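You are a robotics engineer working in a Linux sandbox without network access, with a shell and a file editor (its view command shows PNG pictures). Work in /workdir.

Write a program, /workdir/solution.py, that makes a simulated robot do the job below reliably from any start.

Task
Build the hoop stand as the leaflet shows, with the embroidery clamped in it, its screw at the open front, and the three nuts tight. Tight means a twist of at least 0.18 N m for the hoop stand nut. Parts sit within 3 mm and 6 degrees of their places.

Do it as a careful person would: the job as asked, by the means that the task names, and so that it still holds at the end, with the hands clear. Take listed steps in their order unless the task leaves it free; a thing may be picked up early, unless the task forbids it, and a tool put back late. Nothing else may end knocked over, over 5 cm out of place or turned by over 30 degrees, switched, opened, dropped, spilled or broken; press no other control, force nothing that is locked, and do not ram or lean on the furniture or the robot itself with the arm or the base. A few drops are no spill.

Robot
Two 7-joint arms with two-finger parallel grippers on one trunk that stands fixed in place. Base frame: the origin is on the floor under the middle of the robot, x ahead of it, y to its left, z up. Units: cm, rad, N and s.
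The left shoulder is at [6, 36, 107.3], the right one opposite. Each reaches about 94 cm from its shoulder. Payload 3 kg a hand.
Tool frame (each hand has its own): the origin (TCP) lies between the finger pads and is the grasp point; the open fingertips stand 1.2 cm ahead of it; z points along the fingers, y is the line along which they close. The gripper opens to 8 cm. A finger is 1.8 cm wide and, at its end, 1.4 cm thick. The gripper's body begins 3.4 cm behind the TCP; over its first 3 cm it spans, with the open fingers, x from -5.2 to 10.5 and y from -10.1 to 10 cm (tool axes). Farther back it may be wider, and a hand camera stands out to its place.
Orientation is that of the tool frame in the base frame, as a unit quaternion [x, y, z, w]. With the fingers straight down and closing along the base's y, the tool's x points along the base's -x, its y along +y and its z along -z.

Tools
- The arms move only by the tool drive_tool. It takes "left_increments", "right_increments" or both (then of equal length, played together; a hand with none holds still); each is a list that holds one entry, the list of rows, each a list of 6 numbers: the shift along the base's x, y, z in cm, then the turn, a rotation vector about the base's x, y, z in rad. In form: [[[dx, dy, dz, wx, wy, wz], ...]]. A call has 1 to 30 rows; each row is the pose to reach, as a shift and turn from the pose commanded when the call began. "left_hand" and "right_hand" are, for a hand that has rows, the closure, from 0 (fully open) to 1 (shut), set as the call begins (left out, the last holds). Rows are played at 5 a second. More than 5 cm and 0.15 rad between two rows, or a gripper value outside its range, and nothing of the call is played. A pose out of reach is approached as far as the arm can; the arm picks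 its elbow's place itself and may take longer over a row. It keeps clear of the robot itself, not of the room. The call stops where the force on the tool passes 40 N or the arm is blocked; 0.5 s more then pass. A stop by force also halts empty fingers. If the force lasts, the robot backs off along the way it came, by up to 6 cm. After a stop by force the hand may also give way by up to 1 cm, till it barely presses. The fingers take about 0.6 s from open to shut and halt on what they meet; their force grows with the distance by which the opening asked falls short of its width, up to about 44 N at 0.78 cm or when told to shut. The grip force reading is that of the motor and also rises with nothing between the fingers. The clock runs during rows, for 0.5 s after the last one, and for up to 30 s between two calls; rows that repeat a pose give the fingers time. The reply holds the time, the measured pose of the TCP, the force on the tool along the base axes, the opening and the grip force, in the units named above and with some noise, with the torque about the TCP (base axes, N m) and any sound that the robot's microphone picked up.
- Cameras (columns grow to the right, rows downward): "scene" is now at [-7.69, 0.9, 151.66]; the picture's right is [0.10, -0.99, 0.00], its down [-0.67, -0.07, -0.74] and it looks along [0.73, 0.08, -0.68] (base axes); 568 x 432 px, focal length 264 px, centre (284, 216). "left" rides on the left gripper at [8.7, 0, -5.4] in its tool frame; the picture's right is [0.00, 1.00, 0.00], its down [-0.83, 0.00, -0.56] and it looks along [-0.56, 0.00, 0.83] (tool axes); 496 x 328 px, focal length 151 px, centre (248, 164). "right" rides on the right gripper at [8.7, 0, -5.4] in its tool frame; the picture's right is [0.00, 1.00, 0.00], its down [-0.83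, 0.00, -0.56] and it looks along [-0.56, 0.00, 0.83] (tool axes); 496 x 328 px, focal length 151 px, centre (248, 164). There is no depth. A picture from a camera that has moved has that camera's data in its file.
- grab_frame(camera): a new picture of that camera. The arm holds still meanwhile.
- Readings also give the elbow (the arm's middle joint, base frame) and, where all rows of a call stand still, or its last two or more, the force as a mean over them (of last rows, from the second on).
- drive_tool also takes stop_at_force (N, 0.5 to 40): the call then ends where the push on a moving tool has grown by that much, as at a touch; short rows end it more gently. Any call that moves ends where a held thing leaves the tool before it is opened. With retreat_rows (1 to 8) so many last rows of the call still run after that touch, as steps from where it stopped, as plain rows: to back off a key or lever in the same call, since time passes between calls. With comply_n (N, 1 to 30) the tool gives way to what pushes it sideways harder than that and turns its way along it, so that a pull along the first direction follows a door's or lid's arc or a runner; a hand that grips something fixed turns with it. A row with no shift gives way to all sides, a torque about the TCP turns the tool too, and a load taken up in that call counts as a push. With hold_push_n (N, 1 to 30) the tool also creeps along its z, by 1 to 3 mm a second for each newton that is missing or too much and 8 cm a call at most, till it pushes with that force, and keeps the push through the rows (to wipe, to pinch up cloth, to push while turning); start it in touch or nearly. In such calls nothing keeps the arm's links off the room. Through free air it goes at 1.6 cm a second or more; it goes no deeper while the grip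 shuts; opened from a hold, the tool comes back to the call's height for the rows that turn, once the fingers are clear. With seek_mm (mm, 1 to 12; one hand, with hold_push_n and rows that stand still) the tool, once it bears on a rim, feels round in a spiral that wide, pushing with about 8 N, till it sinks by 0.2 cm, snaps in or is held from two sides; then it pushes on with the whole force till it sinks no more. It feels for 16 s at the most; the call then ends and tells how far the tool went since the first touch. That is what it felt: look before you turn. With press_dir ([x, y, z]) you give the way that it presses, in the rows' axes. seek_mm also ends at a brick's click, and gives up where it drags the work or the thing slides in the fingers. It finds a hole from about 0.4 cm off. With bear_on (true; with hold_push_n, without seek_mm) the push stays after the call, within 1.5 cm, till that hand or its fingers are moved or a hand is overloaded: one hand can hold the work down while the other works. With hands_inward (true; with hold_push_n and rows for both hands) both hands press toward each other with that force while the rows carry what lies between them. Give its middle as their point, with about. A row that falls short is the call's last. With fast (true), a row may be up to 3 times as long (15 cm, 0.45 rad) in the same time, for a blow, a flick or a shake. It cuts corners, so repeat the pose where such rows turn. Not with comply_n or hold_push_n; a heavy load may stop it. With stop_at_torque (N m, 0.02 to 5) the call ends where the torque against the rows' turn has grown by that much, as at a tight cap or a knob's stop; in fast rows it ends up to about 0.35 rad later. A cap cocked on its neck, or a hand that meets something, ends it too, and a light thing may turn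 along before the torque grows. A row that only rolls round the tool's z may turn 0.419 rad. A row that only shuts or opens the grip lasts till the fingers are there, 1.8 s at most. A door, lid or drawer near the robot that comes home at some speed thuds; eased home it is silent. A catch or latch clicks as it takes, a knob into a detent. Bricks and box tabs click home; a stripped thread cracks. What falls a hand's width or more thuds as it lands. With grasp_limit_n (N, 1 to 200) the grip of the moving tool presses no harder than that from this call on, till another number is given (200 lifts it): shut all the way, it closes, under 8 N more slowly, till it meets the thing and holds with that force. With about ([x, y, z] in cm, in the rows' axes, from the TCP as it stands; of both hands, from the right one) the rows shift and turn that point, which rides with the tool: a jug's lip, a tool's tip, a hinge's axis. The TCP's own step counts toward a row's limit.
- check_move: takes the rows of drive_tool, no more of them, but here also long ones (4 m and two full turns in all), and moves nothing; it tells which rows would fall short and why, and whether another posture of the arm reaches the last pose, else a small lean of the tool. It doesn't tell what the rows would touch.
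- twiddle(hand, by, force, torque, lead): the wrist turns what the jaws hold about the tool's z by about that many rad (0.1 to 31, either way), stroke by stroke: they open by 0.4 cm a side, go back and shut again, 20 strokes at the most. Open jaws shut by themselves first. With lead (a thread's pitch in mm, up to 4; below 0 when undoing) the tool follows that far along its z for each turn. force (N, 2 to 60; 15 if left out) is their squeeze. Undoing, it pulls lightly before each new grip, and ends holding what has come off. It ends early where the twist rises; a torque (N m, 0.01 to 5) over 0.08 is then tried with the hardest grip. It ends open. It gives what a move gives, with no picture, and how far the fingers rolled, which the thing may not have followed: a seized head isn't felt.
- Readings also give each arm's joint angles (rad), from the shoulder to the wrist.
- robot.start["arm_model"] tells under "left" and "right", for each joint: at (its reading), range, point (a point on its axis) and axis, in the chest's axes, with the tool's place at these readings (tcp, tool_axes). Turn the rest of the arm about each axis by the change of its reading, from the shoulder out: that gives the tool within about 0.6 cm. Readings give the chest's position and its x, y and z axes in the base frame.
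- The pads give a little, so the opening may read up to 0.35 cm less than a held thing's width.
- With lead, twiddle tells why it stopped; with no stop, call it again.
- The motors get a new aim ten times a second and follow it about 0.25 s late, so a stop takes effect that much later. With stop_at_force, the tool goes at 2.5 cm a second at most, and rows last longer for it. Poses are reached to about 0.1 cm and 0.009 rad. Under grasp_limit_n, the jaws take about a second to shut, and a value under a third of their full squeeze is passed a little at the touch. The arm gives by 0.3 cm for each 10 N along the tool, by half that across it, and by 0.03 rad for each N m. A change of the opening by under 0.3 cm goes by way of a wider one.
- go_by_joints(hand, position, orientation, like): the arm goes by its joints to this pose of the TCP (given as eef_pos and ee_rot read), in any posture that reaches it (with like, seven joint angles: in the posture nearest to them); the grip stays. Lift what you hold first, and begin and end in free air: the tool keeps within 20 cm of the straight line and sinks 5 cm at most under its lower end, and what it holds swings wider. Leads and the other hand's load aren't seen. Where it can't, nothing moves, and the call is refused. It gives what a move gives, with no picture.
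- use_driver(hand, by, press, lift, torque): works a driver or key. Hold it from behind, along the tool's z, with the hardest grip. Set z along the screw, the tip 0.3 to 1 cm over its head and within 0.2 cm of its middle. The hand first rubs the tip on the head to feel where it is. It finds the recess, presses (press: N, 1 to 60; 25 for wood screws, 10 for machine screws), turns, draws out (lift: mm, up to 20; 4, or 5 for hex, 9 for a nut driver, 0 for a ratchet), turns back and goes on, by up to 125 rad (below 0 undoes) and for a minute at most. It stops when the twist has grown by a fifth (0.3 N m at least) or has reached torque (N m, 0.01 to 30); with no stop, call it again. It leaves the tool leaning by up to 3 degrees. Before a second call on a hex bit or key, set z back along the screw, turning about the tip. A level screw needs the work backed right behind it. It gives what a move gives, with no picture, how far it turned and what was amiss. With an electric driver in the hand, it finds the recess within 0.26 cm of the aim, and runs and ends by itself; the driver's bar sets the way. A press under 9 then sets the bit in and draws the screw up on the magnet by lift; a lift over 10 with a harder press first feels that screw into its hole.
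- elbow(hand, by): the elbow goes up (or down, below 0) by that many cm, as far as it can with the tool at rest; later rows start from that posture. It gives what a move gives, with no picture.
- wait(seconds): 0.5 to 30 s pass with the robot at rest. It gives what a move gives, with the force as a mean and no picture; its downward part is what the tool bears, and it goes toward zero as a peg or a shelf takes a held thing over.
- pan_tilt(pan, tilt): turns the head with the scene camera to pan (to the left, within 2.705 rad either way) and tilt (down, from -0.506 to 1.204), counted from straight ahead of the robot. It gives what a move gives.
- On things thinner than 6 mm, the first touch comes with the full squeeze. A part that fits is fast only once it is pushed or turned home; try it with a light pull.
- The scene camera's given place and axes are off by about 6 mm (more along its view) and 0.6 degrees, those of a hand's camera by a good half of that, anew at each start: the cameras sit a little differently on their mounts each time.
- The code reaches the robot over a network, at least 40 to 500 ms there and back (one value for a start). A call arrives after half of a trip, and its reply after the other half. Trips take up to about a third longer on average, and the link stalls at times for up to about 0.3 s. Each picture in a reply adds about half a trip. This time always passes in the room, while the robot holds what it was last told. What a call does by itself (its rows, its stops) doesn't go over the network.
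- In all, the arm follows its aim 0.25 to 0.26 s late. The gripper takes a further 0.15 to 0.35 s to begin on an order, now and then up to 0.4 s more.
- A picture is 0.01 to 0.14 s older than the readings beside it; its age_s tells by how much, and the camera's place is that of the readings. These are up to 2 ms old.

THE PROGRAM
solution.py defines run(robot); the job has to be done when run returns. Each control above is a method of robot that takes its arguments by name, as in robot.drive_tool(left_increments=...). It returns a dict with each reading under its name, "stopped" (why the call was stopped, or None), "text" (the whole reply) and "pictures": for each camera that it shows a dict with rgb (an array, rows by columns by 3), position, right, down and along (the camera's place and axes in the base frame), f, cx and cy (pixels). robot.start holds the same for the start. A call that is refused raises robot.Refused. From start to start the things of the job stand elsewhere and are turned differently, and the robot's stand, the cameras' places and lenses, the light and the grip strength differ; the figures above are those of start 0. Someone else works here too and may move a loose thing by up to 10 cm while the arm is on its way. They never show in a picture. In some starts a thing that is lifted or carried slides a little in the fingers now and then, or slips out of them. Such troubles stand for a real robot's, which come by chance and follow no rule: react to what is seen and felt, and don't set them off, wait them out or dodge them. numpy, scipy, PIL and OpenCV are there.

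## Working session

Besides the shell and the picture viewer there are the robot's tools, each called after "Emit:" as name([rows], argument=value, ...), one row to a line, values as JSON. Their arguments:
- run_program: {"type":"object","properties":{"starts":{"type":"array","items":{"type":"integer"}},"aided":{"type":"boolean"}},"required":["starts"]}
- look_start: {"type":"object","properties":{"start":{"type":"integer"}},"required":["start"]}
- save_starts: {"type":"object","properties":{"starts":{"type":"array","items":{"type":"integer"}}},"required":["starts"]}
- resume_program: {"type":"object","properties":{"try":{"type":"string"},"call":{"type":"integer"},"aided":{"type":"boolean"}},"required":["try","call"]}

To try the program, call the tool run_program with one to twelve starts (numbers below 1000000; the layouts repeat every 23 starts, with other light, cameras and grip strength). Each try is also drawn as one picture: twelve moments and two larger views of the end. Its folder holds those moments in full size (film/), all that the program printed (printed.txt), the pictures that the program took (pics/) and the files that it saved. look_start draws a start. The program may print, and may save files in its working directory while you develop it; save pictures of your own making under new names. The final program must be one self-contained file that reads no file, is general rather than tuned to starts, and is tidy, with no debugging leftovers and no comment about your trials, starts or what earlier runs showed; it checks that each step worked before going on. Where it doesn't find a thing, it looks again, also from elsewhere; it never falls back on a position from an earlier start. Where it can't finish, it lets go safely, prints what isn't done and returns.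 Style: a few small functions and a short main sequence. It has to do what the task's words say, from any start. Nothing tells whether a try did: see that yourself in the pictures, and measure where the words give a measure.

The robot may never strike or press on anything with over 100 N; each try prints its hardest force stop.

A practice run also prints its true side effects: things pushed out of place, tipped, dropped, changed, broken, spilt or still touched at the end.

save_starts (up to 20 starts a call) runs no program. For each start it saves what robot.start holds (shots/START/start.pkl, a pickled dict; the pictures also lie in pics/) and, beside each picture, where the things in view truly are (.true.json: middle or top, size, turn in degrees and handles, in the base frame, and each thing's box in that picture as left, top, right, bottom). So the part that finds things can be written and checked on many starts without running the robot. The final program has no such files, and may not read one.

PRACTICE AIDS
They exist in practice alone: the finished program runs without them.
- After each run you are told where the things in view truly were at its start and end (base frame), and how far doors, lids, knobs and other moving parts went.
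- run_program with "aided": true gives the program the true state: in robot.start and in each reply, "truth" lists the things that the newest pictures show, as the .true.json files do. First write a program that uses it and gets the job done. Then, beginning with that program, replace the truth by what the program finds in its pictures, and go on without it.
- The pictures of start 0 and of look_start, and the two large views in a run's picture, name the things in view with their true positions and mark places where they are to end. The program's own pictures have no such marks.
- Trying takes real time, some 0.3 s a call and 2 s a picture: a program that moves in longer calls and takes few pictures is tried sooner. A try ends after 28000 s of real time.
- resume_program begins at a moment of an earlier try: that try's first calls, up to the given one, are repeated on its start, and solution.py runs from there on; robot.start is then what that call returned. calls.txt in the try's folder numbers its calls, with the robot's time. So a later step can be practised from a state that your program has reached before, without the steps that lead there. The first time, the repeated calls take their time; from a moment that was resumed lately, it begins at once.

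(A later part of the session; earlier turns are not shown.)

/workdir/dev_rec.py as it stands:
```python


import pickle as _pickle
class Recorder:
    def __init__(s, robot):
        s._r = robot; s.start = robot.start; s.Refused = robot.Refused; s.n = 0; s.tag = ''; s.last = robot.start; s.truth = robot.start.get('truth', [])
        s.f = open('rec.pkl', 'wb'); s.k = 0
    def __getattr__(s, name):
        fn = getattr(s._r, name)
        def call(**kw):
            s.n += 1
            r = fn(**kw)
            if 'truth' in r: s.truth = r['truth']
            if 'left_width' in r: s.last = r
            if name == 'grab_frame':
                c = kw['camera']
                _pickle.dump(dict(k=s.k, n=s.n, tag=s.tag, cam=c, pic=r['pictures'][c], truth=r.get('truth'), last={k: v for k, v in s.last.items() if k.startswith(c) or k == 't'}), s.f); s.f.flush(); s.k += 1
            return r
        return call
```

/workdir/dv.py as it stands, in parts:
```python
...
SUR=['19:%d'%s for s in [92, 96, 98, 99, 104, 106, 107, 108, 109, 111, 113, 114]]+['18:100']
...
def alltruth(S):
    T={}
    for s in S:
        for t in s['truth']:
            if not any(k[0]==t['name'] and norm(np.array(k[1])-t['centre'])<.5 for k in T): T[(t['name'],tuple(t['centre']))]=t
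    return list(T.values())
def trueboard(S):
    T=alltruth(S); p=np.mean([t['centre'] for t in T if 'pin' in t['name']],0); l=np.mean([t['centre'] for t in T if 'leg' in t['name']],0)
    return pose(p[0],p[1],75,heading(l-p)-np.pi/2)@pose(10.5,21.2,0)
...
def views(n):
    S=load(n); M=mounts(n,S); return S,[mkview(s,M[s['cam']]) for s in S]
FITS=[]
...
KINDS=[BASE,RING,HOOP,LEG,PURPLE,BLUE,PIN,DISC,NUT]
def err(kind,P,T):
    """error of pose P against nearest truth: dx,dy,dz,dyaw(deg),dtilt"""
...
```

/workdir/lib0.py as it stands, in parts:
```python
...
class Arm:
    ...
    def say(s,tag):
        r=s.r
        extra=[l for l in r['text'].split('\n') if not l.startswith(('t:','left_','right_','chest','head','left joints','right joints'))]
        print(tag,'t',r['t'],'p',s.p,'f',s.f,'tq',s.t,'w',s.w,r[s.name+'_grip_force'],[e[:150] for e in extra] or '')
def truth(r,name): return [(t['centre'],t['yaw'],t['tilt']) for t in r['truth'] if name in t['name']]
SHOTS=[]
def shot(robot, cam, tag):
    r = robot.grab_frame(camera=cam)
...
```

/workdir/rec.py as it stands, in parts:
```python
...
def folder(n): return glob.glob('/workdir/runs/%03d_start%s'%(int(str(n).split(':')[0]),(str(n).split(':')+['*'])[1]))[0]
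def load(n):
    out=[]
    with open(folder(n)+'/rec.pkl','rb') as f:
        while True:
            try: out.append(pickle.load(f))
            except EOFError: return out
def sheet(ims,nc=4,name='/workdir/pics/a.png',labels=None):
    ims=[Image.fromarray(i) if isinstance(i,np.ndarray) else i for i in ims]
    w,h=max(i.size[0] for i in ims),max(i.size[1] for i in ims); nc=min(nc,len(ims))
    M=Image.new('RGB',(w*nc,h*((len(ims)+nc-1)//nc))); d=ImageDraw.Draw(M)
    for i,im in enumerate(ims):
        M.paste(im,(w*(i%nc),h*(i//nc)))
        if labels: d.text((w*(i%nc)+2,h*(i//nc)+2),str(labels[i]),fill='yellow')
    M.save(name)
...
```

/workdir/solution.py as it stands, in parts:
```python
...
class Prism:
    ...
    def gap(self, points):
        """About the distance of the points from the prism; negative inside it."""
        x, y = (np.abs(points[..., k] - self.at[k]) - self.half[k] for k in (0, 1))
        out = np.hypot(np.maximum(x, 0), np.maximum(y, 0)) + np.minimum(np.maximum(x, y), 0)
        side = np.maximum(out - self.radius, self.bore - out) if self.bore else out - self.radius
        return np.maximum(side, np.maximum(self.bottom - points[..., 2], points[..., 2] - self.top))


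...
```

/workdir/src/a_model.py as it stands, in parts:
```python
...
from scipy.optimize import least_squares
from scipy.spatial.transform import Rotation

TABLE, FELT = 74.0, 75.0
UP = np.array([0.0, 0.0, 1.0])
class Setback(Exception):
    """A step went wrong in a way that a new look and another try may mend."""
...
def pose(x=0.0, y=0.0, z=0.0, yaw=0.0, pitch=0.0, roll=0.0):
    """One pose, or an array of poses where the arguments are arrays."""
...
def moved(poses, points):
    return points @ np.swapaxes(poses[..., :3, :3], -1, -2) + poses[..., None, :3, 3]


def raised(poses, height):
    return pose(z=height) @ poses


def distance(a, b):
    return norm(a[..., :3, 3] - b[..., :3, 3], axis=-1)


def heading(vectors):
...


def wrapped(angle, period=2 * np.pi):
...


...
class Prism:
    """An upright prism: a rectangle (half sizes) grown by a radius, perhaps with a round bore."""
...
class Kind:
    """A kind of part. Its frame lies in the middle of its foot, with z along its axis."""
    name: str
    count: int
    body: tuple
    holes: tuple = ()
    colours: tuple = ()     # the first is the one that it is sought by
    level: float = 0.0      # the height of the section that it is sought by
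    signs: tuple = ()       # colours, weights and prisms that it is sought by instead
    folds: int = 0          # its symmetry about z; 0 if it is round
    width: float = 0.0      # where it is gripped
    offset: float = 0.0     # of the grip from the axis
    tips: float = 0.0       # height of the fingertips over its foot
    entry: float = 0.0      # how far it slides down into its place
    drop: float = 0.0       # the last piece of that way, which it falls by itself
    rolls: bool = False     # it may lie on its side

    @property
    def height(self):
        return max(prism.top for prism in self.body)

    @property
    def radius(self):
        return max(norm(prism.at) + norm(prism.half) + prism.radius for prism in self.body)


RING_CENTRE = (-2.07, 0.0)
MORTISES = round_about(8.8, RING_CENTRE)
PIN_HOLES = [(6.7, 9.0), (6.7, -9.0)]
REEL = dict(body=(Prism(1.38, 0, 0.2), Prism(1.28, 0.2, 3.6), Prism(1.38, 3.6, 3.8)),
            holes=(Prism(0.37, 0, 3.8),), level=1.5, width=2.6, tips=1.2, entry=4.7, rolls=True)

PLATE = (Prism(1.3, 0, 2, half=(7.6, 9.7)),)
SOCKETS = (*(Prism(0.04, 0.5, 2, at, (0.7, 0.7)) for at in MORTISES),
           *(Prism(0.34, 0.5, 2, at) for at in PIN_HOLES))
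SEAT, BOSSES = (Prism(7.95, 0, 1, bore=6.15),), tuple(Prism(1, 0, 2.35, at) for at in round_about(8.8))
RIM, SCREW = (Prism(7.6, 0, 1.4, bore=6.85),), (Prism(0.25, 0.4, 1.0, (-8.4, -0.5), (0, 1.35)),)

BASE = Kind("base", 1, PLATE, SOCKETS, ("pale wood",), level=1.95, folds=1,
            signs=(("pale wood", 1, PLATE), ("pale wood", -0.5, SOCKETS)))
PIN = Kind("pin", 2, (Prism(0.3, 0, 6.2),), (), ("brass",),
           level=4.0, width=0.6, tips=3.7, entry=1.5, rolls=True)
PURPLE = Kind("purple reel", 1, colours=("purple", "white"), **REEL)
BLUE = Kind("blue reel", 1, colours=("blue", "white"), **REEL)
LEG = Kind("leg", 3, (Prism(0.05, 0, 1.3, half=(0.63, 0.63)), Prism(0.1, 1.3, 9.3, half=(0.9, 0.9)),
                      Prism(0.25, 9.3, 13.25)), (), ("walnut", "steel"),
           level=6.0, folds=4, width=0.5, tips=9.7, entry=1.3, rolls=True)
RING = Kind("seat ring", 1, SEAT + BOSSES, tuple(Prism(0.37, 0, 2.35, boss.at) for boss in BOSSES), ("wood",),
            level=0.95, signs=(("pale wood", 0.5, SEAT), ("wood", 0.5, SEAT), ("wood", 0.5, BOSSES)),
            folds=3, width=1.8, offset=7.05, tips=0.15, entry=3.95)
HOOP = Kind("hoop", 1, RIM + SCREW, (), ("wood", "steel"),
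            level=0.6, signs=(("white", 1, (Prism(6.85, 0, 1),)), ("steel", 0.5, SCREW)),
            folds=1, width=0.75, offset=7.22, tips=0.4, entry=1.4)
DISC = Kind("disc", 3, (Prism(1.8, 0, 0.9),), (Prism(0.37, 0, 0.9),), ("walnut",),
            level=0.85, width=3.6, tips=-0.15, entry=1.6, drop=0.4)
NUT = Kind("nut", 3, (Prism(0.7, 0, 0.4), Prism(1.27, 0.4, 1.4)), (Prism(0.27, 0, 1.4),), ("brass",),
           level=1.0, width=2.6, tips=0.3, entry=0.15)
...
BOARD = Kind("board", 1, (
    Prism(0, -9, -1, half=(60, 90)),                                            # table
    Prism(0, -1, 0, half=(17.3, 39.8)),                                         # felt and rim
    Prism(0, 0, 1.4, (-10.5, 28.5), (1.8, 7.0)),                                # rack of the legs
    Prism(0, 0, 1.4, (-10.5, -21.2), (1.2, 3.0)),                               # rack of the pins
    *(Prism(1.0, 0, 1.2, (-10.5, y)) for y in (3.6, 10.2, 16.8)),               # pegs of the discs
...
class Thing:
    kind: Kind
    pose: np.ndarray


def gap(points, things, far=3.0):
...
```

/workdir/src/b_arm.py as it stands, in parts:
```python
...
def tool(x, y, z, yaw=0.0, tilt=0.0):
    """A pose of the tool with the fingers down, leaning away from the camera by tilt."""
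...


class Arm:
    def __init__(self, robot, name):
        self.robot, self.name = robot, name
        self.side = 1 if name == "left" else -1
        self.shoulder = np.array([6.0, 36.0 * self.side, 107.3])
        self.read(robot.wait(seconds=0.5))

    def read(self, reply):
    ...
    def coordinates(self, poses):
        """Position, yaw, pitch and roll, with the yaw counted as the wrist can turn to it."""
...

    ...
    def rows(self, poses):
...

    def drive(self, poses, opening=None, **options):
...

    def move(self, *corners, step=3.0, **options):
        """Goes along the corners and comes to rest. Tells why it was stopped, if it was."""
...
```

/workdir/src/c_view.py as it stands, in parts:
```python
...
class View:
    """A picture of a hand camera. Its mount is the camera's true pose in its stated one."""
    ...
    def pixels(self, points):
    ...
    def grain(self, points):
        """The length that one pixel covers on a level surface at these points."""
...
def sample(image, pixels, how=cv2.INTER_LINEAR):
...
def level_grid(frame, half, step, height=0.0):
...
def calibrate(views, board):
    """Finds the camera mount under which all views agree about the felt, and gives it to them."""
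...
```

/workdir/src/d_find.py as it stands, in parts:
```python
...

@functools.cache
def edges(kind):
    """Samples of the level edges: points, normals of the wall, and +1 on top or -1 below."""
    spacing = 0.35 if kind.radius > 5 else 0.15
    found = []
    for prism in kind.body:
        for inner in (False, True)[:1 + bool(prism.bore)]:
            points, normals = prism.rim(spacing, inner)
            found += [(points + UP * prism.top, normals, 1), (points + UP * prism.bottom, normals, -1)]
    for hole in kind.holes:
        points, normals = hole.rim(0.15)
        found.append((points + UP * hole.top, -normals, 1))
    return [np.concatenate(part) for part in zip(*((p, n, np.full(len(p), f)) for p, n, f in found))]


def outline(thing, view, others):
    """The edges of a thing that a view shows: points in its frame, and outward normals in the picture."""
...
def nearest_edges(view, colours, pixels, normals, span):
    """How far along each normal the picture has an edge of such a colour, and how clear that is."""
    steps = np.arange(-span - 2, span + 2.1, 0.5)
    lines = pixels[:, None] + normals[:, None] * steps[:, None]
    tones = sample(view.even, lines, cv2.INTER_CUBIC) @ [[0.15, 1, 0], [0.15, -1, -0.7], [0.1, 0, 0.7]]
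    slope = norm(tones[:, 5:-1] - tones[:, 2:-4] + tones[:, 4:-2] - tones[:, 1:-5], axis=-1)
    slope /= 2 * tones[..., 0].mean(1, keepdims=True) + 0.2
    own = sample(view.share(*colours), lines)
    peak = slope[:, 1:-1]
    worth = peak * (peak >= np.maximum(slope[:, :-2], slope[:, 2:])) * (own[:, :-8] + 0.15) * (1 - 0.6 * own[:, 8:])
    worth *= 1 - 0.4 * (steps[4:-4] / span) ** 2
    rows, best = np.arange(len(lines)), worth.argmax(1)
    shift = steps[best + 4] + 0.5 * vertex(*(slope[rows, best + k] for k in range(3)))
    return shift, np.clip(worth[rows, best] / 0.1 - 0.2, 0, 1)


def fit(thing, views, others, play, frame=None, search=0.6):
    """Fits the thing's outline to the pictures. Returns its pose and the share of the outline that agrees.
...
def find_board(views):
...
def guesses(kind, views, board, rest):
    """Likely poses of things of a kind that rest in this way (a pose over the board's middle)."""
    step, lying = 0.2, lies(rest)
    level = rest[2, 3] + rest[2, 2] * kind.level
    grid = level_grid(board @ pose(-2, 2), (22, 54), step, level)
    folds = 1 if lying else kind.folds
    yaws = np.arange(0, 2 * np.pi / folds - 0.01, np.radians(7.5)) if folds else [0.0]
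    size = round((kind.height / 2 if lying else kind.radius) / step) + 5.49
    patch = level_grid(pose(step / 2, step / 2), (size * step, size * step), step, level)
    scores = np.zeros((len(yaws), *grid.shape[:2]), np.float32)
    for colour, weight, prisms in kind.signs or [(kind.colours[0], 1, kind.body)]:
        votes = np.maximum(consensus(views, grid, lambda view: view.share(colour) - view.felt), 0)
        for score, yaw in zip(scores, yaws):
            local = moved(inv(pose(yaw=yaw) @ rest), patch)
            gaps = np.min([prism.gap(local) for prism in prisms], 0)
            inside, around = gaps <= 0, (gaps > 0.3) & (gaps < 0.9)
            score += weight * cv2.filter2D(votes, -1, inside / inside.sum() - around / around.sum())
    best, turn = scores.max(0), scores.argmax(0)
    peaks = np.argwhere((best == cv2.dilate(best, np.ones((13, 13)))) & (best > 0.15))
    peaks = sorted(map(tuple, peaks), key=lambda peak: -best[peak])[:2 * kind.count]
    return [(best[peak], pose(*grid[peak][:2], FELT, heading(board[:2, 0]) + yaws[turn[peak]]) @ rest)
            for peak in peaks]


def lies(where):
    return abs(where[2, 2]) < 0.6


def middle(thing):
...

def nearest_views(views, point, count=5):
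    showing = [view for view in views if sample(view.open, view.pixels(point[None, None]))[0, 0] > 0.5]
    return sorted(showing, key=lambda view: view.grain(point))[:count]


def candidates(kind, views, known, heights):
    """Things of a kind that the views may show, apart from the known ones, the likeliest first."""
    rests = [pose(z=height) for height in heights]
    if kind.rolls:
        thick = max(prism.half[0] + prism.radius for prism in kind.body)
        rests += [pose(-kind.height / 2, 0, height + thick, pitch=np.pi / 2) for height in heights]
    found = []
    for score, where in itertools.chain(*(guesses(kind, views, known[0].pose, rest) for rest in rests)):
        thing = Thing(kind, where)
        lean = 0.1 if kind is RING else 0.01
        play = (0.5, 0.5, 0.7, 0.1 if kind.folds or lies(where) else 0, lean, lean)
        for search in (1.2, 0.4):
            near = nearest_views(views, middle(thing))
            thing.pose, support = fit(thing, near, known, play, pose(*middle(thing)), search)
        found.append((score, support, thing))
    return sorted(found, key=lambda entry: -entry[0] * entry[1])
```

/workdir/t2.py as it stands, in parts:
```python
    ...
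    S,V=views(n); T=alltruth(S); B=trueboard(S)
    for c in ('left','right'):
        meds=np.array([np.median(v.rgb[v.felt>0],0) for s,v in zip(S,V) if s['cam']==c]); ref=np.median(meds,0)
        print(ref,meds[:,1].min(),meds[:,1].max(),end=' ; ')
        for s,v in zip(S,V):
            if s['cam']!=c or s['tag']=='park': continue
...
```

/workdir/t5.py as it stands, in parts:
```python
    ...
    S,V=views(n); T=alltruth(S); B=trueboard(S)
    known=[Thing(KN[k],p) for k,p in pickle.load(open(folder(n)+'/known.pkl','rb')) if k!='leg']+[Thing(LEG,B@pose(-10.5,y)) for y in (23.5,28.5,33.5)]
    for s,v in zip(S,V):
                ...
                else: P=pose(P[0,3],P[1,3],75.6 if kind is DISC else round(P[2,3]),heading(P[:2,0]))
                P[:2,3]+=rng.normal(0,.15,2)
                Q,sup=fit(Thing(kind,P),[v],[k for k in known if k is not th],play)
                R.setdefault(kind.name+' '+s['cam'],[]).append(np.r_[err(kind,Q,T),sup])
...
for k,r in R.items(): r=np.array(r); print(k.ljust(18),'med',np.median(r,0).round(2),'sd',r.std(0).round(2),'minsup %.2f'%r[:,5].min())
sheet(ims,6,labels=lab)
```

View /workdir/pics/a.png

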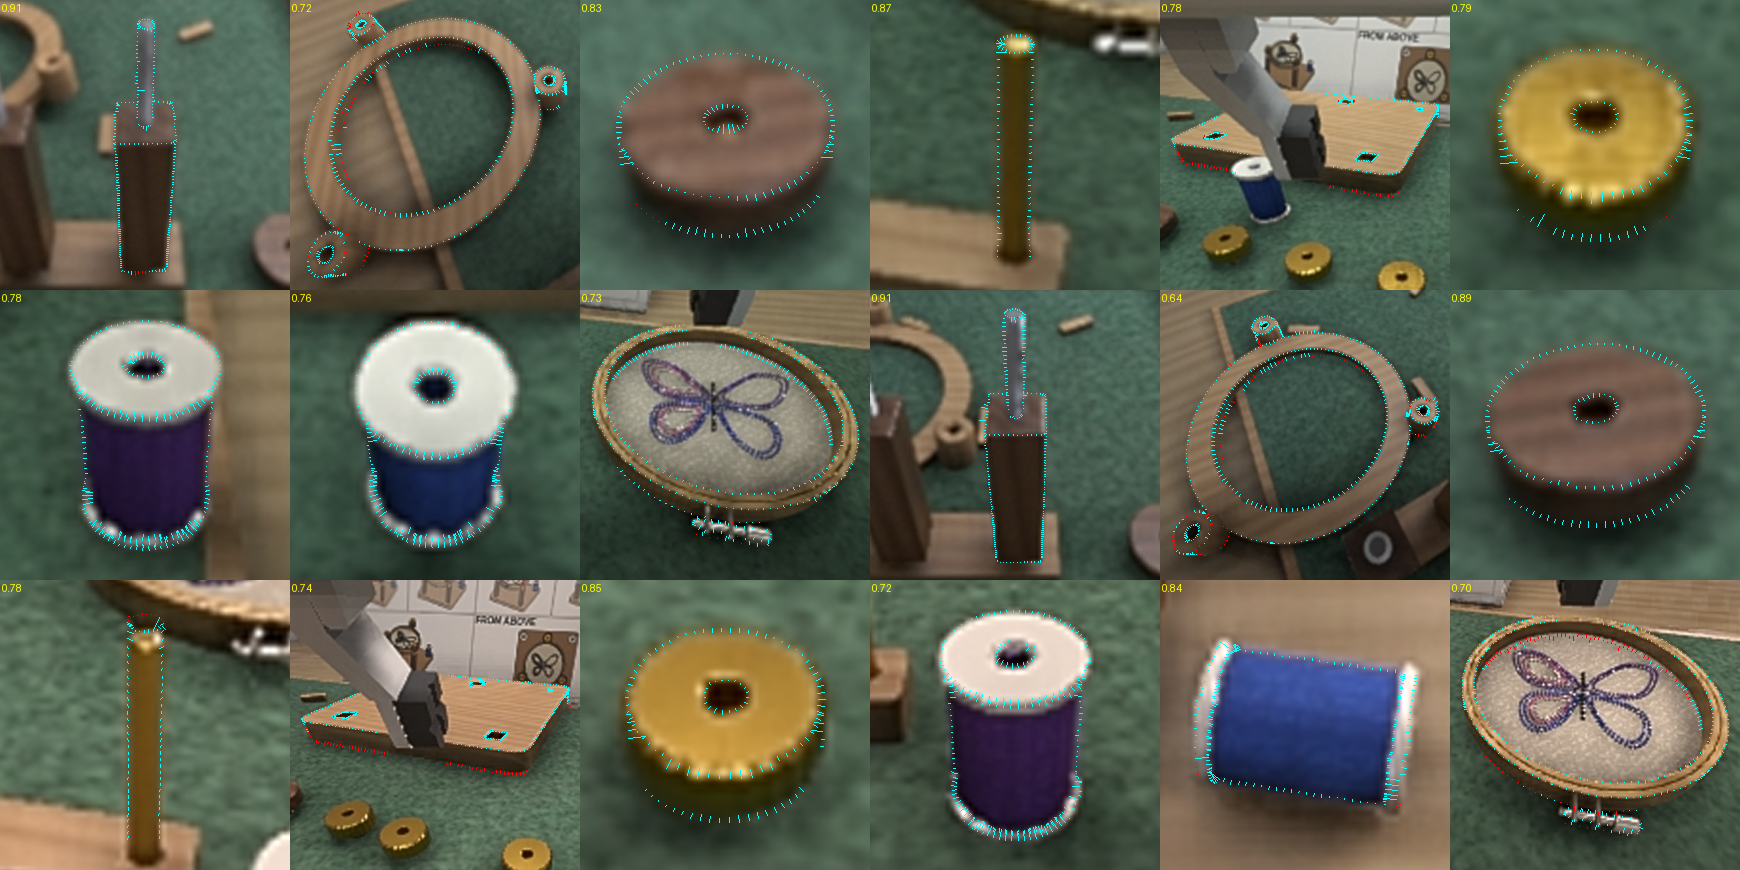

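```bash
cd /workdir && python3 - <<'EOF'
s=open('src/a_model.py').read()
s=s.replace('PIN = Kind("pin", 2, (Prism(0.3, 0, 6.2),), (), ("brass",),','PIN = Kind("pin", 2, (Prism(0.3, 0.1, 6.05), Prism(0.1, 0, 6.2)), (), ("brass",),')
s=s.replace('BASE = Kind("base", 1, PLATE, SOCKETS, ("pale wood",)','BASE = Kind("base", 1, PLATE, SOCKETS, ("pale wood", "walnut")')
s=s.replace("Prism(1.28, 0.2, 3.6)","Prism(1.31, 0.2, 3.6)").replace("Prism(1.27, 0.4, 1.4)","Prism(1.27, 0.4, 1.36)").replace("(Prism(0.27, 0, 1.4),)","(Prism(0.28, 0, 1.36),)")
open('src/a_model.py','w').write(s)
s=open('src/d_find.py').read()
s=s.replace("(own[:, :-8] + 0.15)","(own[:, :-8] + 0.03)")
s=s.replace("    for prism in kind.body:\n        for inner","    for prism in (prism for prism in kind.body if prism.radius + prism.half[0] > 0.2):\n        for inner")
open('src/d_find.py','w').write(s)
s=open('t5.py').read()
s=s.replace("rng.normal(0,.15,2)","rng.normal(0,.07,2)").replace("th],play)","th],play,search=.3)")
s=s.replace("sheet(ims","""for c in ('left','right'):
    E={k:np.array(r)[:,:2] for k,r in R.items() if c in k and len(r)==12}; cm=np.median(list(E.values()),0); print(c,'common',cm.T.round(2))
    print({k:((e-cm).mean(0).round(2),(e-cm).std(0).round(3)) for k,e in E.items()})
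sheet(ims""")
open('t5.py','w').write(s)
EOF
python3 t5.py | sed 's/array//g'
```

```text
base left          med [ 0.09 -0.01  0.    0.02  0.    0.83] sd [0.08 0.08 0.   0.31 0.   0.08] minsup 0.67
leg left           med [0.03 0.02 0.03 1.36 0.   0.9 ] sd [0.05 0.07 0.   1.02 0.   0.02] minsup 0.84
seat ring left     med [-0.1  -0.06  0.04 -0.14 -0.    0.7 ] sd [0.05 0.06 0.06 0.33 0.42 0.05] minsup 0.56
disc left          med [-0.02  0.02  0.05  0.    0.    0.82] sd [0.04 0.06 0.   0.   0.   0.06] minsup 0.66
pin right          med [ 0.06 -0.03  0.    0.    0.    0.78] sd [0.18 0.07 0.   0.   0.   0.05] minsup 0.71
base right         med [ 0.02 -0.05  0.    0.2   0.    0.78] sd [0.07 0.06 0.   0.19 0.   0.04] minsup 0.72
nut right          med [ 0.04 -0.04 -0.02  0.    0.    0.82] sd [0.06 0.06 0.   0.   0.   0.06] minsup 0.65
purple reel right  med [ 0.1  -0.05  0.    0.    0.    0.76] sd [0.07 0.05 0.   0.   0.   0.05] minsup 0.60
blue reel right    med [ 0.04 -0.06  0.    0.    0.    0.71] sd [0.09 0.07 0.18 0.   0.66 0.09] minsup 0.55
hoop right         med [ 0.01 -0.03  0.    0.69  0.    0.71] sd [0.07 0.05 0.   0.7  0.   0.03] minsup 0.66
left common [[-0.03  0.06 -0.02  0.01  0.02 -0.06 -0.04 -0.05 -0.01 -0.06 -0.01 -0.04]
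 [-0.09 -0.01  0.07 -0.03 -0.06  0.03  0.1  -0.1   0.02  0.02  0.04 -0.06]]
{'leg left': (([0.05, 0.02]), ([0.04 , 0.021])), 'seat ring left': (([-0.06, -0.04]), ([0.046, 0.028])), 'disc left': (([0.  , 0.01]), ([0.008, 0.018]))}
right common [[-0.02  0.15  0.11  0.03  0.02  0.04  0.06 -0.04  0.07  0.03  0.1  -0.09]
 [-0.12 -0.09  0.   -0.06 -0.11  0.04  0.01 -0.03 -0.08 -0.01  0.07 -0.07]]
{'pin right': (([-0.01,  0.01]), ([0.152, 0.023])), 'base right': (([-0.,  0.]), ([0.038, 0.038])), 'nut right': (([-0.  , -0.01]), ([0.021, 0.015])), 'purple reel right': (([ 0.05, -0.  ]), ([0.043, 0.03 ])), 'blue reel right': (([ 0.  , -0.02]), ([0.088, 0.026])), 'hoop right': (([-0.02,  0.02]), ([0.023, 0.023]))}
```

```bash
cd /workdir && cat > t6.py <<'EOF'
from dv import *
KN={k.name:k for k in KINDS+[BOARD]}; G={}
for i,n in enumerate(SUR[:12]):
    S,V=views(n); T=alltruth(S); B=trueboard(S)
    known=[Thing(KN[k],p) for k,p in pickle.load(open(folder(n)+'/known.pkl','rb')) if k!='leg']+[Thing(LEG,B@pose(-10.5,y)) for y in (23.5,28.5,33.5)]
    for th in known[1:]:
        if lies(th.pose): continue
        kind=th.kind; c='left' if th.pose[1,3]>B[1,3]+1 else 'right'
        W=nearest_views([v for s,v in zip(S,V) if s['cam']==c],middle(th),8)
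        Q,sup=fit(th,W,[k for k in known if k is not th],(.3,.3,.3,.05*bool(kind.folds),.02,.02),search=.3); l=FITS[0]; o=0
        G.setdefault((kind.name,'z'),[]).append(err(kind,Q,T)[2])
        for view,points,normals,found,worth,_ in l['seen']:
            e=-l['errors'][0][o:o+len(points)]; o+=len(points)
            P0,N0,F0=edges(kind); d=norm(points[:,None]-P0[None],axis=-1); k=d.argmin(1); ok=(d.min(1)<1e-6)&(worth>.5)&(abs(e)<1.8)
            px=view.pixels(moved(Q,points)); a=((view.pixels(moved(Q,points+N0[k]*.01))-px)*normals).sum(1)*100; b=((view.pixels(moved(Q,points+UP*.01))-px)*normals).sum(1)*100
            for j in np.flatnonzero(ok):
                pr=min(kind.body+kind.holes,key=lambda q:abs(q.gap(points[j]))+1e-3*(abs(points[j,2]-(q.top if F0[k[j]]>0 else q.bottom))>1e-6)+1e-4*(abs(q.gap(np.r_[points[j,:2],(q.top+q.bottom)/2]))>1e-5))
                inner=(N0[k[j],:2]@(points[j,:2]-pr.at))<0
                G.setdefault((kind.name,'r%.2f z%.2f %+d%s'%(pr.radius,points[j,2],F0[k[j]],' in' if inner else '')),[]).append((a[j],b[j],e[j]))
for k in sorted(G):
    g=np.array(G[k])
    if k[1]=='z': print(k[0],'fit z offset %.3f'%np.median(g)); continue
    if len(g)>150 and 'blue' not in k[0]: print('  ',*k,len(g),'dr,dz',np.linalg.lstsq(g[:,:2],g[:,2],rcond=None)[0])
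EOF
python3 t6.py
```

```text
   base r0.04 z2.00 +1 in 11873 dr,dz [ 0.038 -0.019]
   base r0.34 z2.00 +1 in 2976 dr,dz [ 0.036 -0.005]
   base r1.30 z0.00 -1 4786 dr,dz [-0.025  0.247]
   base r1.30 z2.00 +1 17406 dr,dz [ 0.02 -0.01]
base fit z offset 0.010
blue reel fit z offset -0.006
   disc r0.37 z0.90 +1 in 5981 dr,dz [0.026 0.021]
   disc r1.80 z0.00 -1 4009 dr,dz [-0.056  0.084]
   disc r1.80 z0.90 +1 22948 dr,dz [-0.03  -0.022]
disc fit z offset -0.026
   hoop r0.25 z0.40 -1 189 dr,dz [-0.046  0.193]
   hoop r0.25 z1.00 +1 2101 dr,dz [-0.006 -0.011]
   hoop r7.60 z0.00 -1 665 dr,dz [-0.074 -0.079]
   hoop r7.60 z0.00 -1 in 2975 dr,dz [-0.091  0.147]
   hoop r7.60 z1.40 +1 12603 dr,dz [ 0.008 -0.007]
   hoop r7.60 z1.40 +1 in 11318 dr,dz [-0.033 -0.063]
hoop fit z offset 0.005
   leg r0.10 z1.30 -1 1944 dr,dz [-0.003  0.113]
   leg r0.10 z9.30 +1 13437 dr,dz [-0.013 -0.011]
   leg r0.25 z13.25 +1 4102 dr,dz [ 0.004 -0.005]
   leg r0.25 z9.30 -1 1604 dr,dz [0.012 0.056]
leg fit z offset -0.018
   nut r0.28 z1.36 +1 in 4849 dr,dz [-0.004  0.021]
   nut r0.70 z0.00 -1 612 dr,dz [0.085 0.086]
   nut r1.27 z0.40 -1 2936 dr,dz [-0.071  0.028]
   nut r1.27 z1.36 +1 15968 dr,dz [ 0.011 -0.039]
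nut fit z offset -0.032
   pin r0.30 z6.05 +1 3049 dr,dz [-0.03   0.005]
pin fit z offset -0.020
   purple reel r0.37 z3.80 +1 in 2186 dr,dz [ 0.03  -0.057]
   purple reel r1.31 z0.20 -1 1341 dr,dz [-0.025 -0.015]
   purple reel r1.31 z3.60 +1 1525 dr,dz [0.103 0.116]
   purple reel r1.38 z0.00 -1 1140 dr,dz [-0.031  0.064]
   purple reel r1.38 z0.20 +1 3391 dr,dz [-0.027  0.019]
   purple reel r1.38 z3.60 -1 1586 dr,dz [-0.     0.034]
   purple reel r1.38 z3.80 +1 6251 dr,dz [ 0.025 -0.021]
purple reel fit z offset -0.004
   seat ring r0.37 z2.35 +1 in 5866 dr,dz [ 0.003 -0.085]
   seat ring r1.00 z0.00 -1 520 dr,dz [-0.04   0.028]
   seat ring r1.00 z2.35 +1 5809 dr,dz [-0.033 -0.022]
   seat ring r7.95 z0.00 -1 931 dr,dz [-0.182 -0.105]
   seat ring r7.95 z0.00 -1 in 2104 dr,dz [-0.187  0.032]
   seat ring r7.95 z1.00 +1 11847 dr,dz [ 0.039 -0.065]
   seat ring r7.95 z1.00 +1 in 9844 dr,dz [-0.151 -0.038]
seat ring fit z offset -0.043
```

```bash
cd /workdir && python3 - <<'EOF'
s=open('src/a_model.py').read()
s=s.replace("PLATE = (Prism(1.3, 0, 2,","PLATE = (Prism(1.31, 0.25, 2,").replace("Prism(0.04, 0.5, 2, at, (0.7, 0.7))","Prism(0.04, 0.5, 2, at, (0.68, 0.68))").replace("Prism(0.34, 0.5, 2, at)","Prism(0.32, 0.5, 2, at)")
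s=s.replace("Prism(7.95, 0, 1, bore=6.15)","Prism(7.98, 0, 1, bore=6.3)").replace("width=1.8, offset=7.05","width=1.7, offset=7.15")
s=s.replace("(Prism(1.8, 0, 0.9),), (Prism(0.37, 0, 0.9),)","(Prism(1.77, 0.06, 0.88),), (Prism(0.35, 0, 0.88),)").replace("Prism(0.3, 0.1, 6.05)","Prism(0.29, 0.1, 6.05)")
s=s.replace("Prism(0.25, 0.4, 1.0, (-8.4, -0.5), (0, 1.35))","Prism(0.25, 0.5, 1.0, (-8.4, -0.6), (0, 1.35))")
s=s.replace("    rolls: bool = False     # it may lie on its side\n","    rolls: bool = False     # it may lie on its side\n    homes: tuple = ()       # where the board's racks hold it\n")
s=s.replace("level=4.0, width=0.6, tips=3.7, entry=1.5, rolls=True)","level=4.0, width=0.6, tips=3.7, entry=1.5, rolls=True, homes=((-10.5, -19.2), (-10.5, -23.2)))")
s=s.replace("tips=9.7, entry=1.3, rolls=True)","tips=9.7, entry=1.3, rolls=True,\n           homes=((-10.5, 23.5), (-10.5, 28.5), (-10.5, 33.5)))")
s=s.replace("    pose: np.ndarray\n","    pose: np.ndarray\n    slot: np.ndarray = None     # its pose on the base, once it is built in\n")
s=s.replace("half=(17.3, 39.8)","half=(16.5, 39.0)")
s+='''

@functools.cache
def hull(kind):
    """Points all over the surface of a kind of part."""
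    return np.concatenate([prism.rim(1.2)[0] + UP * z for prism in kind.body
                           for z in np.linspace(prism.bottom, prism.top, int((prism.top - prism.bottom) / 1.2) + 2)])


def lies(where):
    return abs(where[2, 2]) < 0.6


def middle(thing):
    return moved(thing.pose, UP[None] * thing.kind.height / 2)[0]
'''
open('src/a_model.py','w').write(s)

s=open('src/d_find.py').read()
s=s[:s.index('def lies(')]
s=s.replace("""    return [(best[peak], pose(*grid[peak][:2], FELT, heading(board[:2, 0]) + yaws[turn[peak]]) @ rest)
            for peak in peaks]""","""    return [pose(*grid[peak][:2], FELT, heading(board[:2, 0]) + yaws[turn[peak]]) @ rest for peak in peaks]""")
s+='''def nearest_views(views, point, count=5):
    showing = [view for view in views if sample(view.open, view.pixels(point[None, None]))[0, 0] > 0.5]
    return sorted(showing, key=lambda view: view.grain(point))[:count]


def thickness(kind):
    """The height of the axis of a part that lies on its side."""
    return max(prism.half[0] + prism.radius for prism in kind.body)


def rested(thing):
    """The thing's pose set level on the surface that it is nearly on, if there is one."""
    kind, where = thing.kind, thing.pose
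    if lies(where):
        turn, lift = pose(yaw=heading(where[:3, 2]), pitch=np.pi / 2), thickness(kind)
    else:
        turn, lift = pose(yaw=heading(where[:3, 0])), kind.height / 2
    x, y, z = middle(thing)
    floor = min([TABLE, FELT, FELT + 2] + [FELT + 0.6] * (kind is DISC), key=lambda floor: abs(z - lift - floor))
    if kind is RING or abs(z - lift - floor) > 0.33 or turn[:3, 2] @ where[:3, 2] < np.cos(0.3 / kind.radius):
        return where
    return pose(x, y, floor + lift) @ turn @ pose(z=-kind.height / 2)


def track(thing, views, things, search=0.3):
    """Corrects the pose of a thing from pictures. Tells whether they show it about there."""
    kind = thing.kind
    play = [search, search, 0.01, 0.05 if kind.folds or lies(thing.pose) else 0, 0, 0]
    if kind is RING:
        play[2], play[4], play[5] = 0.1, 0.02, 0.02
    others = [other for other in things if other is not thing]
    where, support = fit(thing, views, others, play, pose(*middle(thing)), search)
    DBG('track', thing, where, support)
    if support > 0.45:
        thing.pose = where
    return support > 0.45


def find(kind, count, views, known, hints):
    """Up to so many things of a kind, apart from the known ones, of which the board is the first."""
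    board, found = known[0].pose, []
    rests = [pose(z=floor + 0.4 * (kind in (RING, DISC))) for floor in (0, 2)]
    if kind.rolls:
        rests[1:1] = [pose(-kind.height / 2, 0, floor + thickness(kind), pitch=np.pi / 2) for floor in (0, -1, 2)]
    first = hints + [board @ pose(*home) for home in kind.homes]
    for batch in itertools.chain([first], (guesses(kind, views, board, rest) for rest in rests)):
        rated = []
        for where in batch:
            thing, lean = Thing(kind, where), 0.1 if kind.offset else 0.02
            play = (0.5, 0.5, 0.7, 0.1 if kind.folds or lies(where) else 0, lean, lean)
            for search in (0.5 if batch is first else 1.2, 0.4):
                near = nearest_views(views, middle(thing))
                thing.pose, support = fit(thing, near, known + found, play, pose(*middle(thing)), search)
            thing.pose = rested(thing)
            rated.append((support, thing))
        for support, thing in sorted(rated, key=lambda entry: -entry[0]):
            core = moved(thing.pose, hull(kind))
            DBG('guess', thing, thing.pose, support)
            if support > 0.55 and np.mean(gap(core, known + found) < -0.3) < 0.15 \\
                    and all(norm(middle(thing) - middle(other)) > 1 for other in known[1:] + found):
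                track(thing, nearest_views(views, middle(thing)), known + found)
                found.append(thing)
            if len(found) == count:
                return found
    return found
'''
open('src/d_find.py','w').write(s)

s=open('src/b_arm.py').read()
s=s.replace("""        self.read(robot.wait(seconds=0.5))
""","""        self.rest = tool(54, 36 * self.side, 104)
        self.mount, self.views = np.eye(4), []
        self.load = self.hold = None    # what the fingers hold, and its pose in the tool's frame
        self.read(robot.wait(seconds=0.5))
""")
s+='''
    def settle(self, goal, point=(0.0, 0.0, 0.0)):
        """Goes to a pose and corrects it till this point of the tool's frame is right in place."""
        self.move(goal, step=0.5, stop_at_force=6)
        for _ in range(4):
            if norm(moved(goal - self.pose, np.array([point]))) < 0.04:
                break
            self.drive([goal] * 2)

    def grip(self, opening):
        self.drive([self.pose] * 5, opening)

    def look(self):
        picture = self.robot.grab_frame(camera=self.name)["pictures"][self.name]
        self.views.append(View(picture, self.pose, self.width, self.mount))
        return self.views[-1]

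    def posture(self, poses):
        """For poses of the tool: how much reach is to spare (cm), and points in the wrist and forearm."""
        along = poses[..., :3, 2]
        flange = poses[..., :3, 3] - 20.7 * along
        out = flange - self.shoulder
        out = out - along * (out * along).sum(-1, keepdims=True)
        out /= norm(out, axis=-1, keepdims=True)
        wrist = flange - 8.8 * out
        span = wrist - self.shoulder
        length, bearing = norm(span, axis=-1), heading(span)
        dip = np.arccos(np.minimum((length ** 2 + 477) / (78.6 * length), 1)) - np.arcsin(span[..., 2] / length) + 0.21
        ahead = np.stack([np.cos(bearing), np.sin(bearing), 0 * bearing], -1)
        bend = np.pi / 2 - dip - np.arctan2((along * ahead).sum(-1), -along[..., 2])
        turn = np.abs(wrapped(self.coordinates(poses)[..., 3] - bearing + self.side * np.pi / 4))
        spare = np.min([71.3 - length, length - 33, 10 * (bend + 0.35 - 0.1 * self.side), 10 * (2.75 - turn)], 0)
        forearm = ahead * np.cos(dip)[..., None] - UP * np.sin(dip)[..., None]
        across = np.cross(along, out)
        return spare, np.stack([flange, wrist, wrist + 7 * across, wrist - 7 * across, wrist - 9 * forearm], -2)
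'''
open('src/b_arm.py','w').write(s)
EOF
cat > src/e_plan.py <<'EOF'


# ---------------------------------------------------------------- planning

TILTS = 0.15 * np.arange(-7, 8)
TURNS = np.radians(np.arange(0, 360, 15))


@functools.cache
def hand_shape(opening):
    """Points on the gripper, and how much a distance counts at each. The fingertips may come closest."""
    fingers = [(x, side * (opening / 2 + y), z) for side in (-1, 1) for x in (-0.9, 0, 0.9)
               for z, *across in ((0.7, 0, 0.7, 1.4), (-0.7, 0, 1.5), (-2.1, 0.5, 2.3)) for y in across]
    body = list(itertools.product((-2.2, -0.7, 0.7, 2.2), np.linspace(-10.3, 10.3, 16), (-3.5,)))
    body += itertools.product((-2.4, 2.4), np.linspace(-10.3, 10.3, 14), (-5.5, -7.5, -9.5))
    body += itertools.product((-4.4, 0, 4.4), (-3, -1, 1, 3), (-11.3, -14))
    body += itertools.product((-2.4, 2.4), (-9.3, -7, -5, 5, 7, 9.3), (-12, -15))
    body += itertools.product((-5.2, -3.7), (-1.5, 0, 1.5), (-4.8, -8))
    body += [(x, y, z) for x, z in ((7.7, -5.8), (9.5, -4.5), (10.3, -5.6), (10.9, -6.8), (9.5, -8.2), (6, -8), (4, -9))
             for y in (-1.3, 0, 1.3)]
    return np.array(fingers + body), np.array([1.0] * len(fingers) + [0.6] * len(body))


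def ease(arm, poses, opening, things):
    """How easily the arm takes these poses among the things: 1 with room to spare, below 0 not at all."""
    spare, joints = arm.posture(poses)
    rating = np.minimum(spare / 3, 1)
    within = rating > 0
    points, worth = hand_shape(round(opening, 1))
    room = np.minimum((gap(moved(poses[within], points), things) * worth).min(-1),
                      (gap(joints[within], things, far=8).min(-1) - 5.2) / 2)
    rating[within] = np.minimum(rating[within], (room - 0.3) / 0.5)
    return rating


def route(arm, start, goal, things, opening, load=None):
    """The corners of a free way up, across and down to the goal, or None. load: points that the tool carries."""
    def is_free(corners, room):
        poses = np.array(arm.between(corners, 1.2, 0.1))
        points, _ = hand_shape(round(opening, 1))
        points = points if load is None else np.concatenate([points, load])
        return ease(arm, poses, opening, things).min() > 0 and gap(moved(poses, points), things).min() > room

    def drawn_in(where):
        out = (where[:3, 3] - arm.shoulder) * (1, 1, 0)
        return pose(*out * (min(64 / norm(out), 1) - 1)) @ where

    for detour in (False, True):
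        for height in max(start[2, 3], goal[2, 3]) + np.arange(0, 24, 2.0):
            up, over = raised(start, height - start[2, 3]), raised(goal, height - goal[2, 3])
            across = [up, drawn_in(up), drawn_in(over), over] if detour else [up, over]
            if is_free(across, 2.0) and is_free([start, up], 0.2) and is_free([over, goal], 0.2):
                return across + [goal]
    return None


def grasps(kind):
    """The tool's poses in a part's frame, by side of the part, tilt and turn."""
    sides = np.array([-1, 1] if kind.offset else [0])[:, None, None]
    tilts = TILTS[:, None]
    heights = kind.tips + 1.2 * np.cos(tilts) + 0.9 * np.abs(np.sin(tilts))
    return pose(yaw=TURNS) @ tool(0, sides * kind.offset, heights, 0, tilts)


def grasp_at(kind, where, grasp):
    """The tool's pose for a grasp; a lying part is taken by the pads' lower ends."""
    return raised(where @ grasp, max(0.6, 1.6 - thickness(kind)) if lies(where) else 0)


def ready(poses):
    """Where the hand looks from before it closes in, and where it draws back to."""
    return raised(poses, 2.2) @ pose(z=-4)


def opening_for(kind):
    return kind.width + 1.8


def ease_at_part(arm, poses, kind, where, things):
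    """How easily the open hand gets to these poses at a part and away again."""
    things = things + [Thing(kind, where)]
    rating = np.where((np.abs(poses[..., 2, 1]) < 0.2) & (poses[..., 2, 2] < -0.45), 1.0, -1.0)
    for stop in (poses, ready(poses), raised(poses, 2.2)):
        left = rating > 0
        if left.any():
            rating[left] = np.minimum(rating[left], ease(arm, stop[left], opening_for(kind), things))
    return rating


def awkwardness(arm, poses):
    away = arm.coordinates(poses)[..., 3] - heading(poses[..., :3, 3] - arm.shoulder)
    return 0.15 * np.arccos(np.clip(-poses[..., 2, 2], -1, 1)) + 0.03 * np.abs(away)


def alike(kind):
    """The steps of TURNS after which a part looks the same."""
    return np.arange(0, len(TURNS), len(TURNS) // kind.folds if kind.folds else 1)


def hover(kind, target):
    return raised(target, kind.entry + (2.6 if kind is HOOP else 1.5))


def plan_move(arms, part, goal, things):
    """An arm, the part's pose and a grasp with which it can be taken from there to the goal, or None."""
    kind, local, options = part.kind, grasps(part.kind), []
    others = [thing for thing in things if thing is not part]
    either_end = lies(part.pose) and not kind.folds
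    for arm in arms:
        puts = ease_at_part(arm, goal @ local, kind, goal, others)
        puts = np.where(puts > 0, np.sqrt(np.abs(puts)) - awkwardness(arm, goal @ local), -9)
        puts = np.array([np.roll(puts, -step, -1) for step in alike(kind)])
        for where in [part.pose] + [part.pose @ pose(z=kind.height, pitch=np.pi)] * int(either_end):
            tools = grasp_at(kind, where, local)
            takes = ease_at_part(arm, tools, kind, where, others) if puts.max() > -9 else puts[0]
            total = np.where(takes > 0, np.sqrt(np.abs(takes)) - awkwardness(arm, tools), -9) + puts.max(0)
            options += [(total[at], arm, where, local[at], TURNS[alike(kind)[puts.argmax(0)[at]]])
                        for at in map(tuple, np.argwhere(total > -3))]
    for _, arm, where, grasp, turn in sorted(options, key=lambda option: -option[0])[:12]:
        take = grasp_at(kind, where, grasp)
        load = moved(inv(take) @ where, hull(kind))
        put = goal @ pose(yaw=turn) @ inv(where) @ take
        way = route(arm, ready(take), hover(kind, put), others, kind.width, load)
        if way and route(arm, arm.pose, ready(take), things, opening_for(kind)):
            DBG('plan', arm, take, put, _)
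            return arm, where, grasp
    return None


def plan_put(arm, goal, things):
    """The goal turned so that the arm can set its load there as it holds it, or None."""
    kind = arm.load.kind
    goals = goal @ pose(yaw=TURNS[alike(kind)])
    tools = goals @ inv(arm.hold)
    rating = ease_at_part(arm, tools, kind, goal, things)
    best = np.argmax(np.where(rating > 0, np.sqrt(np.abs(rating)) - awkwardness(arm, tools), rating - 9))
    return goals[best] if rating[best] > -0.3 else None


def free_spots(part, goal, things, keep_clear=np.zeros((1, 3))):
    """Free places on the felt where a part can wait on its way to the goal, the best first."""
    kind, others = part.kind, [thing for thing in things if thing is not part]
    points = level_grid(things[0].pose, (15 - kind.radius, 37.5 - kind.radius), 1.0).reshape(-1, 3)
    yaws = heading(goal[:3, 0]) + np.radians([0, 60, -60, 105, -105] if kind is HOOP else [0])
    spots = pose(*points.T, yaws[:, None]).reshape(-1, 4, 4)
    fixtures = Thing(Kind("fixtures", 1, BOARD.body[2:]), things[0].pose)
    room = gap(moved(spots, hull(kind)), [fixtures] + others[1:]).min(-1)
    room = np.minimum(room, KDTree(keep_clear).query(spots[:, :3, 3] + UP * kind.height / 2)[0] - kind.radius - 1)
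    worth = room - 0.03 * distance(spots, part.pose) - 0.06 * distance(spots, goal) - 0.05 * spots[:, 0, 3]
    chosen = []
    for spot in spots[room > 0.9][np.argsort(-worth[room > 0.9])]:
        if all(distance(spot, other) > 4 or spot[:3, 0] @ other[:3, 0] < 0.9 for other in chosen):
            chosen.append(spot)
    return chosen[:25]


def plan_slide(arms, base, things):
    """How to slide the base between both hands so that its far holes are within reach.

    Returns the cost, the shift, the two hands' poses and the points that all this sweeps over.
    """
    holes = moved(base.pose, np.c_[MORTISES + PIN_HOLES, np.zeros(5)])
    shifts = level_grid(pose(-7), (10, 14), 0.5).reshape(-1, 3)
    reach = np.min([norm((holes + shifts[:, None] - arm.shoulder)[..., :2], axis=-1) for arm in arms], 0)
    costs = np.maximum(reach.max(1), 84) + 0.15 * norm(shifts, axis=1) + 1.0 * shifts.any(1)
    apart = [Thing(Kind("fixtures", 1, BOARD.body[2:]), things[0].pose)]
    apart += [thing for thing in things[1:] if thing is not base and thing.slot is None]
    rim = moved(base.pose, hull(BASE))
    needed = np.minimum(gap(rim, apart) - 0.05, 0.7)
    quarters = round(heading(base.pose[:3, 0]) / (np.pi / 2))
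    frame, half = base.pose @ pose(yaw=-quarters * np.pi / 2), (8.9 if quarters % 2 else 11)
    yaws, tilts = np.arange(4)[:, None] * np.pi / 2, TILTS[3:-3]
    for index in np.argsort(costs):
        way = np.linspace(0, 1, int(norm(shifts[index]) / 1.5) + 2)[:, None] * shifts[index]
        if not shifts[index].any():
            return costs[index], None, None, None
        if (gap(rim + way[:, None], apart) < needed).any():
            continue
        for along in (-5.5, -3, 0):
            hands, swept = [], [rim + way[:, None]]
            for arm in arms:
                tools = (frame @ tool(along, arm.side * (half + 2.3), 1.9, yaws, tilts)).reshape(-1, 4, 4)
                tools = tools[tools[:, 1, 0] * arm.side > -0.6]
                rating = ease(arm, pose(*way[[0, len(way) // 2, -1]].T)[:, None] @ tools, 0, things).min(0)
                if rating.max() > 0:
                    hands.append(tools[np.argmax(np.where(rating > 0, rating - awkwardness(arm, tools), -9))])
                    swept.append(moved(hands[-1], hand_shape(0)[0]) + way[:, None])
            if len(hands) == 2:
                return costs[index], shifts[index], hands, np.concatenate(swept, 1).reshape(-1, 3)
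EOF
sed -i 's/^from scipy.spatial.transform import Rotation/from scipy.spatial import KDTree\nfrom scipy.spatial.transform import Rotation/' src/a_model.py
cat > src/f_job.py <<'EOF'


# ---------------------------------------------------------------- the job

KINDS = [BASE, HOOP, RING, LEG, PURPLE, BLUE, PIN, DISC, NUT]
STEPS = [*((PIN, pose(*at, 0.5)) for at in PIN_HOLES),
         (PURPLE, pose(*PIN_HOLES[0], 2.0)), (BLUE, pose(*PIN_HOLES[1], 2.0)),
         *((LEG, pose(*at, 0.7)) for at in MORTISES),
         (RING, pose(*RING_CENTRE, 10.0)), (HOOP, pose(*RING_CENTRE, 10.97)),
         *((DISC, pose(*at, 12.35)) for at in MORTISES),
         *((NUT, pose(*at, 13.8)) for at in MORTISES)]

# Where the hands look at the board from: ahead of its middle, out to their side, yaw outwards, tilt.
LOOKOUTS = [(-12, 33, 0, -0.2), (-6, 22, 1.2, 0.1), (-8, 8, -0.3, 0), (-6, 20, -1.7, 0),
            (-1, 8, -3.1, -0.5), (-1, 30, -2.9, -0.4), (-10, 24, -2.6, -0.2)]
PITCH, TIGHT = 0.1, 0.25


class Job:
    def __init__(self, robot):
        self.robot = robot
        self.arms = [Arm(robot, "left"), Arm(robot, "right")]
        self.things = []    # all that is known and in no hand, the board first
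        self.views = []     # the pictures of the last survey
        self.base = None
        self.tight = []

    # -- knowing where things are

    def built(self, kind, slot):
        return next((thing for thing in self.things if thing.kind is kind and thing.slot is not None
                     and norm(thing.slot[:2, 3] - slot[:2, 3]) < 1), None)

    def follow_base(self):
        for thing in self.things:
            if thing.slot is not None:
                thing.pose = self.base.pose @ thing.slot

    def survey(self):
        """Looks at the board from all sides and finds the base and every part that is still loose."""
        if not self.things:
            for arm in self.arms:
                arm.move(raised(arm.pose, max(0, 102 - arm.pose[2, 3])), arm.rest, opening=8)
            self.things = [find_board([arm.look() for arm in self.arms])]
        board, self.views = self.things[0].pose, []
        for arm in (arm for arm in self.arms if not arm.load):
            views = []
            for x, y, yaw, tilt in LOOKOUTS:
                lookout = board @ tool(x, y * arm.side, 20, yaw * arm.side, tilt)
                while arm.posture(lookout)[0] < 1.5 and lookout[0, 3] > 60:
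                    lookout = pose(-1) @ lookout
                self.travel(arm, lookout, 8)
                views.append(arm.look())
            if self.base is None:
                arm.mount = calibrate(views, board)
            self.views += views
        if self.base is None:
            self.things[0] = find_board(self.views)
        self.find_things()

    def find_things(self):
        before, built = self.things, [thing for thing in self.things if thing.slot is not None]
        known = before[:1]
        for kind in KINDS:
            taken = built + [arm.load for arm in self.arms if arm.load]
            count = kind.count - sum(thing.kind is kind for thing in taken)
            hints = [thing.pose for thing in before if thing.kind is kind and thing.slot is None]
            found = find(kind, count, self.views, known, hints) if count else []
            known += found
            if kind is BASE:
                if not found:
                    raise Setback("the base is not in sight")
                self.base = found[0]
                self.follow_base()
                known += built
        self.things = known
        DBG('things', self)

    def check_base(self, view, arm):
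        held = [Thing(arm.load.kind, arm.pose @ arm.hold)] if arm.load else []
        if not track(self.base, [view], self.things + held, search=0.6):
            raise Setback("the base is not where it was")
        self.follow_base()

    # -- moving things

    def travel(self, arm, goal, opening=None):
        """Takes the hand to the goal through free air, after sending the other hand to its rest."""
        for other in self.arms:
            if other is not arm and goal is not arm.rest and distance(other.pose, other.rest) > 3:
                self.travel(other, other.rest)
        self.go(arm, goal, opening)

    def go(self, arm, goal, opening=None):
        load = moved(arm.hold, hull(arm.load.kind)) if arm.load else None
        for lift in (0, 2, 5):
            start = raised(arm.pose, lift)
            way = route(arm, start, goal, self.things, arm.width if opening is None else opening, load)
            if way:
                break
        else:
            raise Setback(f"the {arm.name} hand has no free way")
        if arm.move(start, *way, opening=opening) or distance(arm.pose, goal) > 1:
            raise Setback(f"the {arm.name} hand did not get through")

    def check_grip(self, arm):
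        if not -0.45 < arm.width - arm.load.kind.width < 0.5:
            name, arm.load = arm.load.kind.name, None
            raise Setback(f"the {name} is not in the fingers")

    def take(self, part, arm, where, grasp):
        kind, part.pose = part.kind, where
        self.travel(arm, ready(grasp_at(kind, where, grasp)), opening_for(kind))
        view = arm.look()
        if not track(part, [view], self.things) and not track(part, [view], self.things, search=1.0):
            raise Setback(f"the {kind.name} is not where it was")
        if kind.homes and not lies(where):
            part.pose = where
            track(part, [view, *nearest_views([v for v in self.views if v in arm.views], middle(part))], self.things)
        target = grasp_at(kind, part.pose, grasp)
        if arm.move(raised(target, 2.2), raised(target, 0.3), step=0.5, stop_at_force=6):
            arm.move(raised(arm.pose, 3))
            raise Setback(f"the hand met something over the {kind.name}")
        arm.settle(target)
        error = inv(arm.pose) @ target
        arm.grip(0)
        if not -0.45 < arm.width - kind.width < 0.3:
            self.let_go(arm, kind)
            raise Setback(f"the fingers missed the {kind.name}")
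        arm.load, part.slot = part, None
        arm.hold = pose(error[0, 3], 0, error[2, 3], pitch=error[0, 2]) @ inv(target) @ part.pose
        self.things.remove(part)
        DBG('held', arm, 'gripped')
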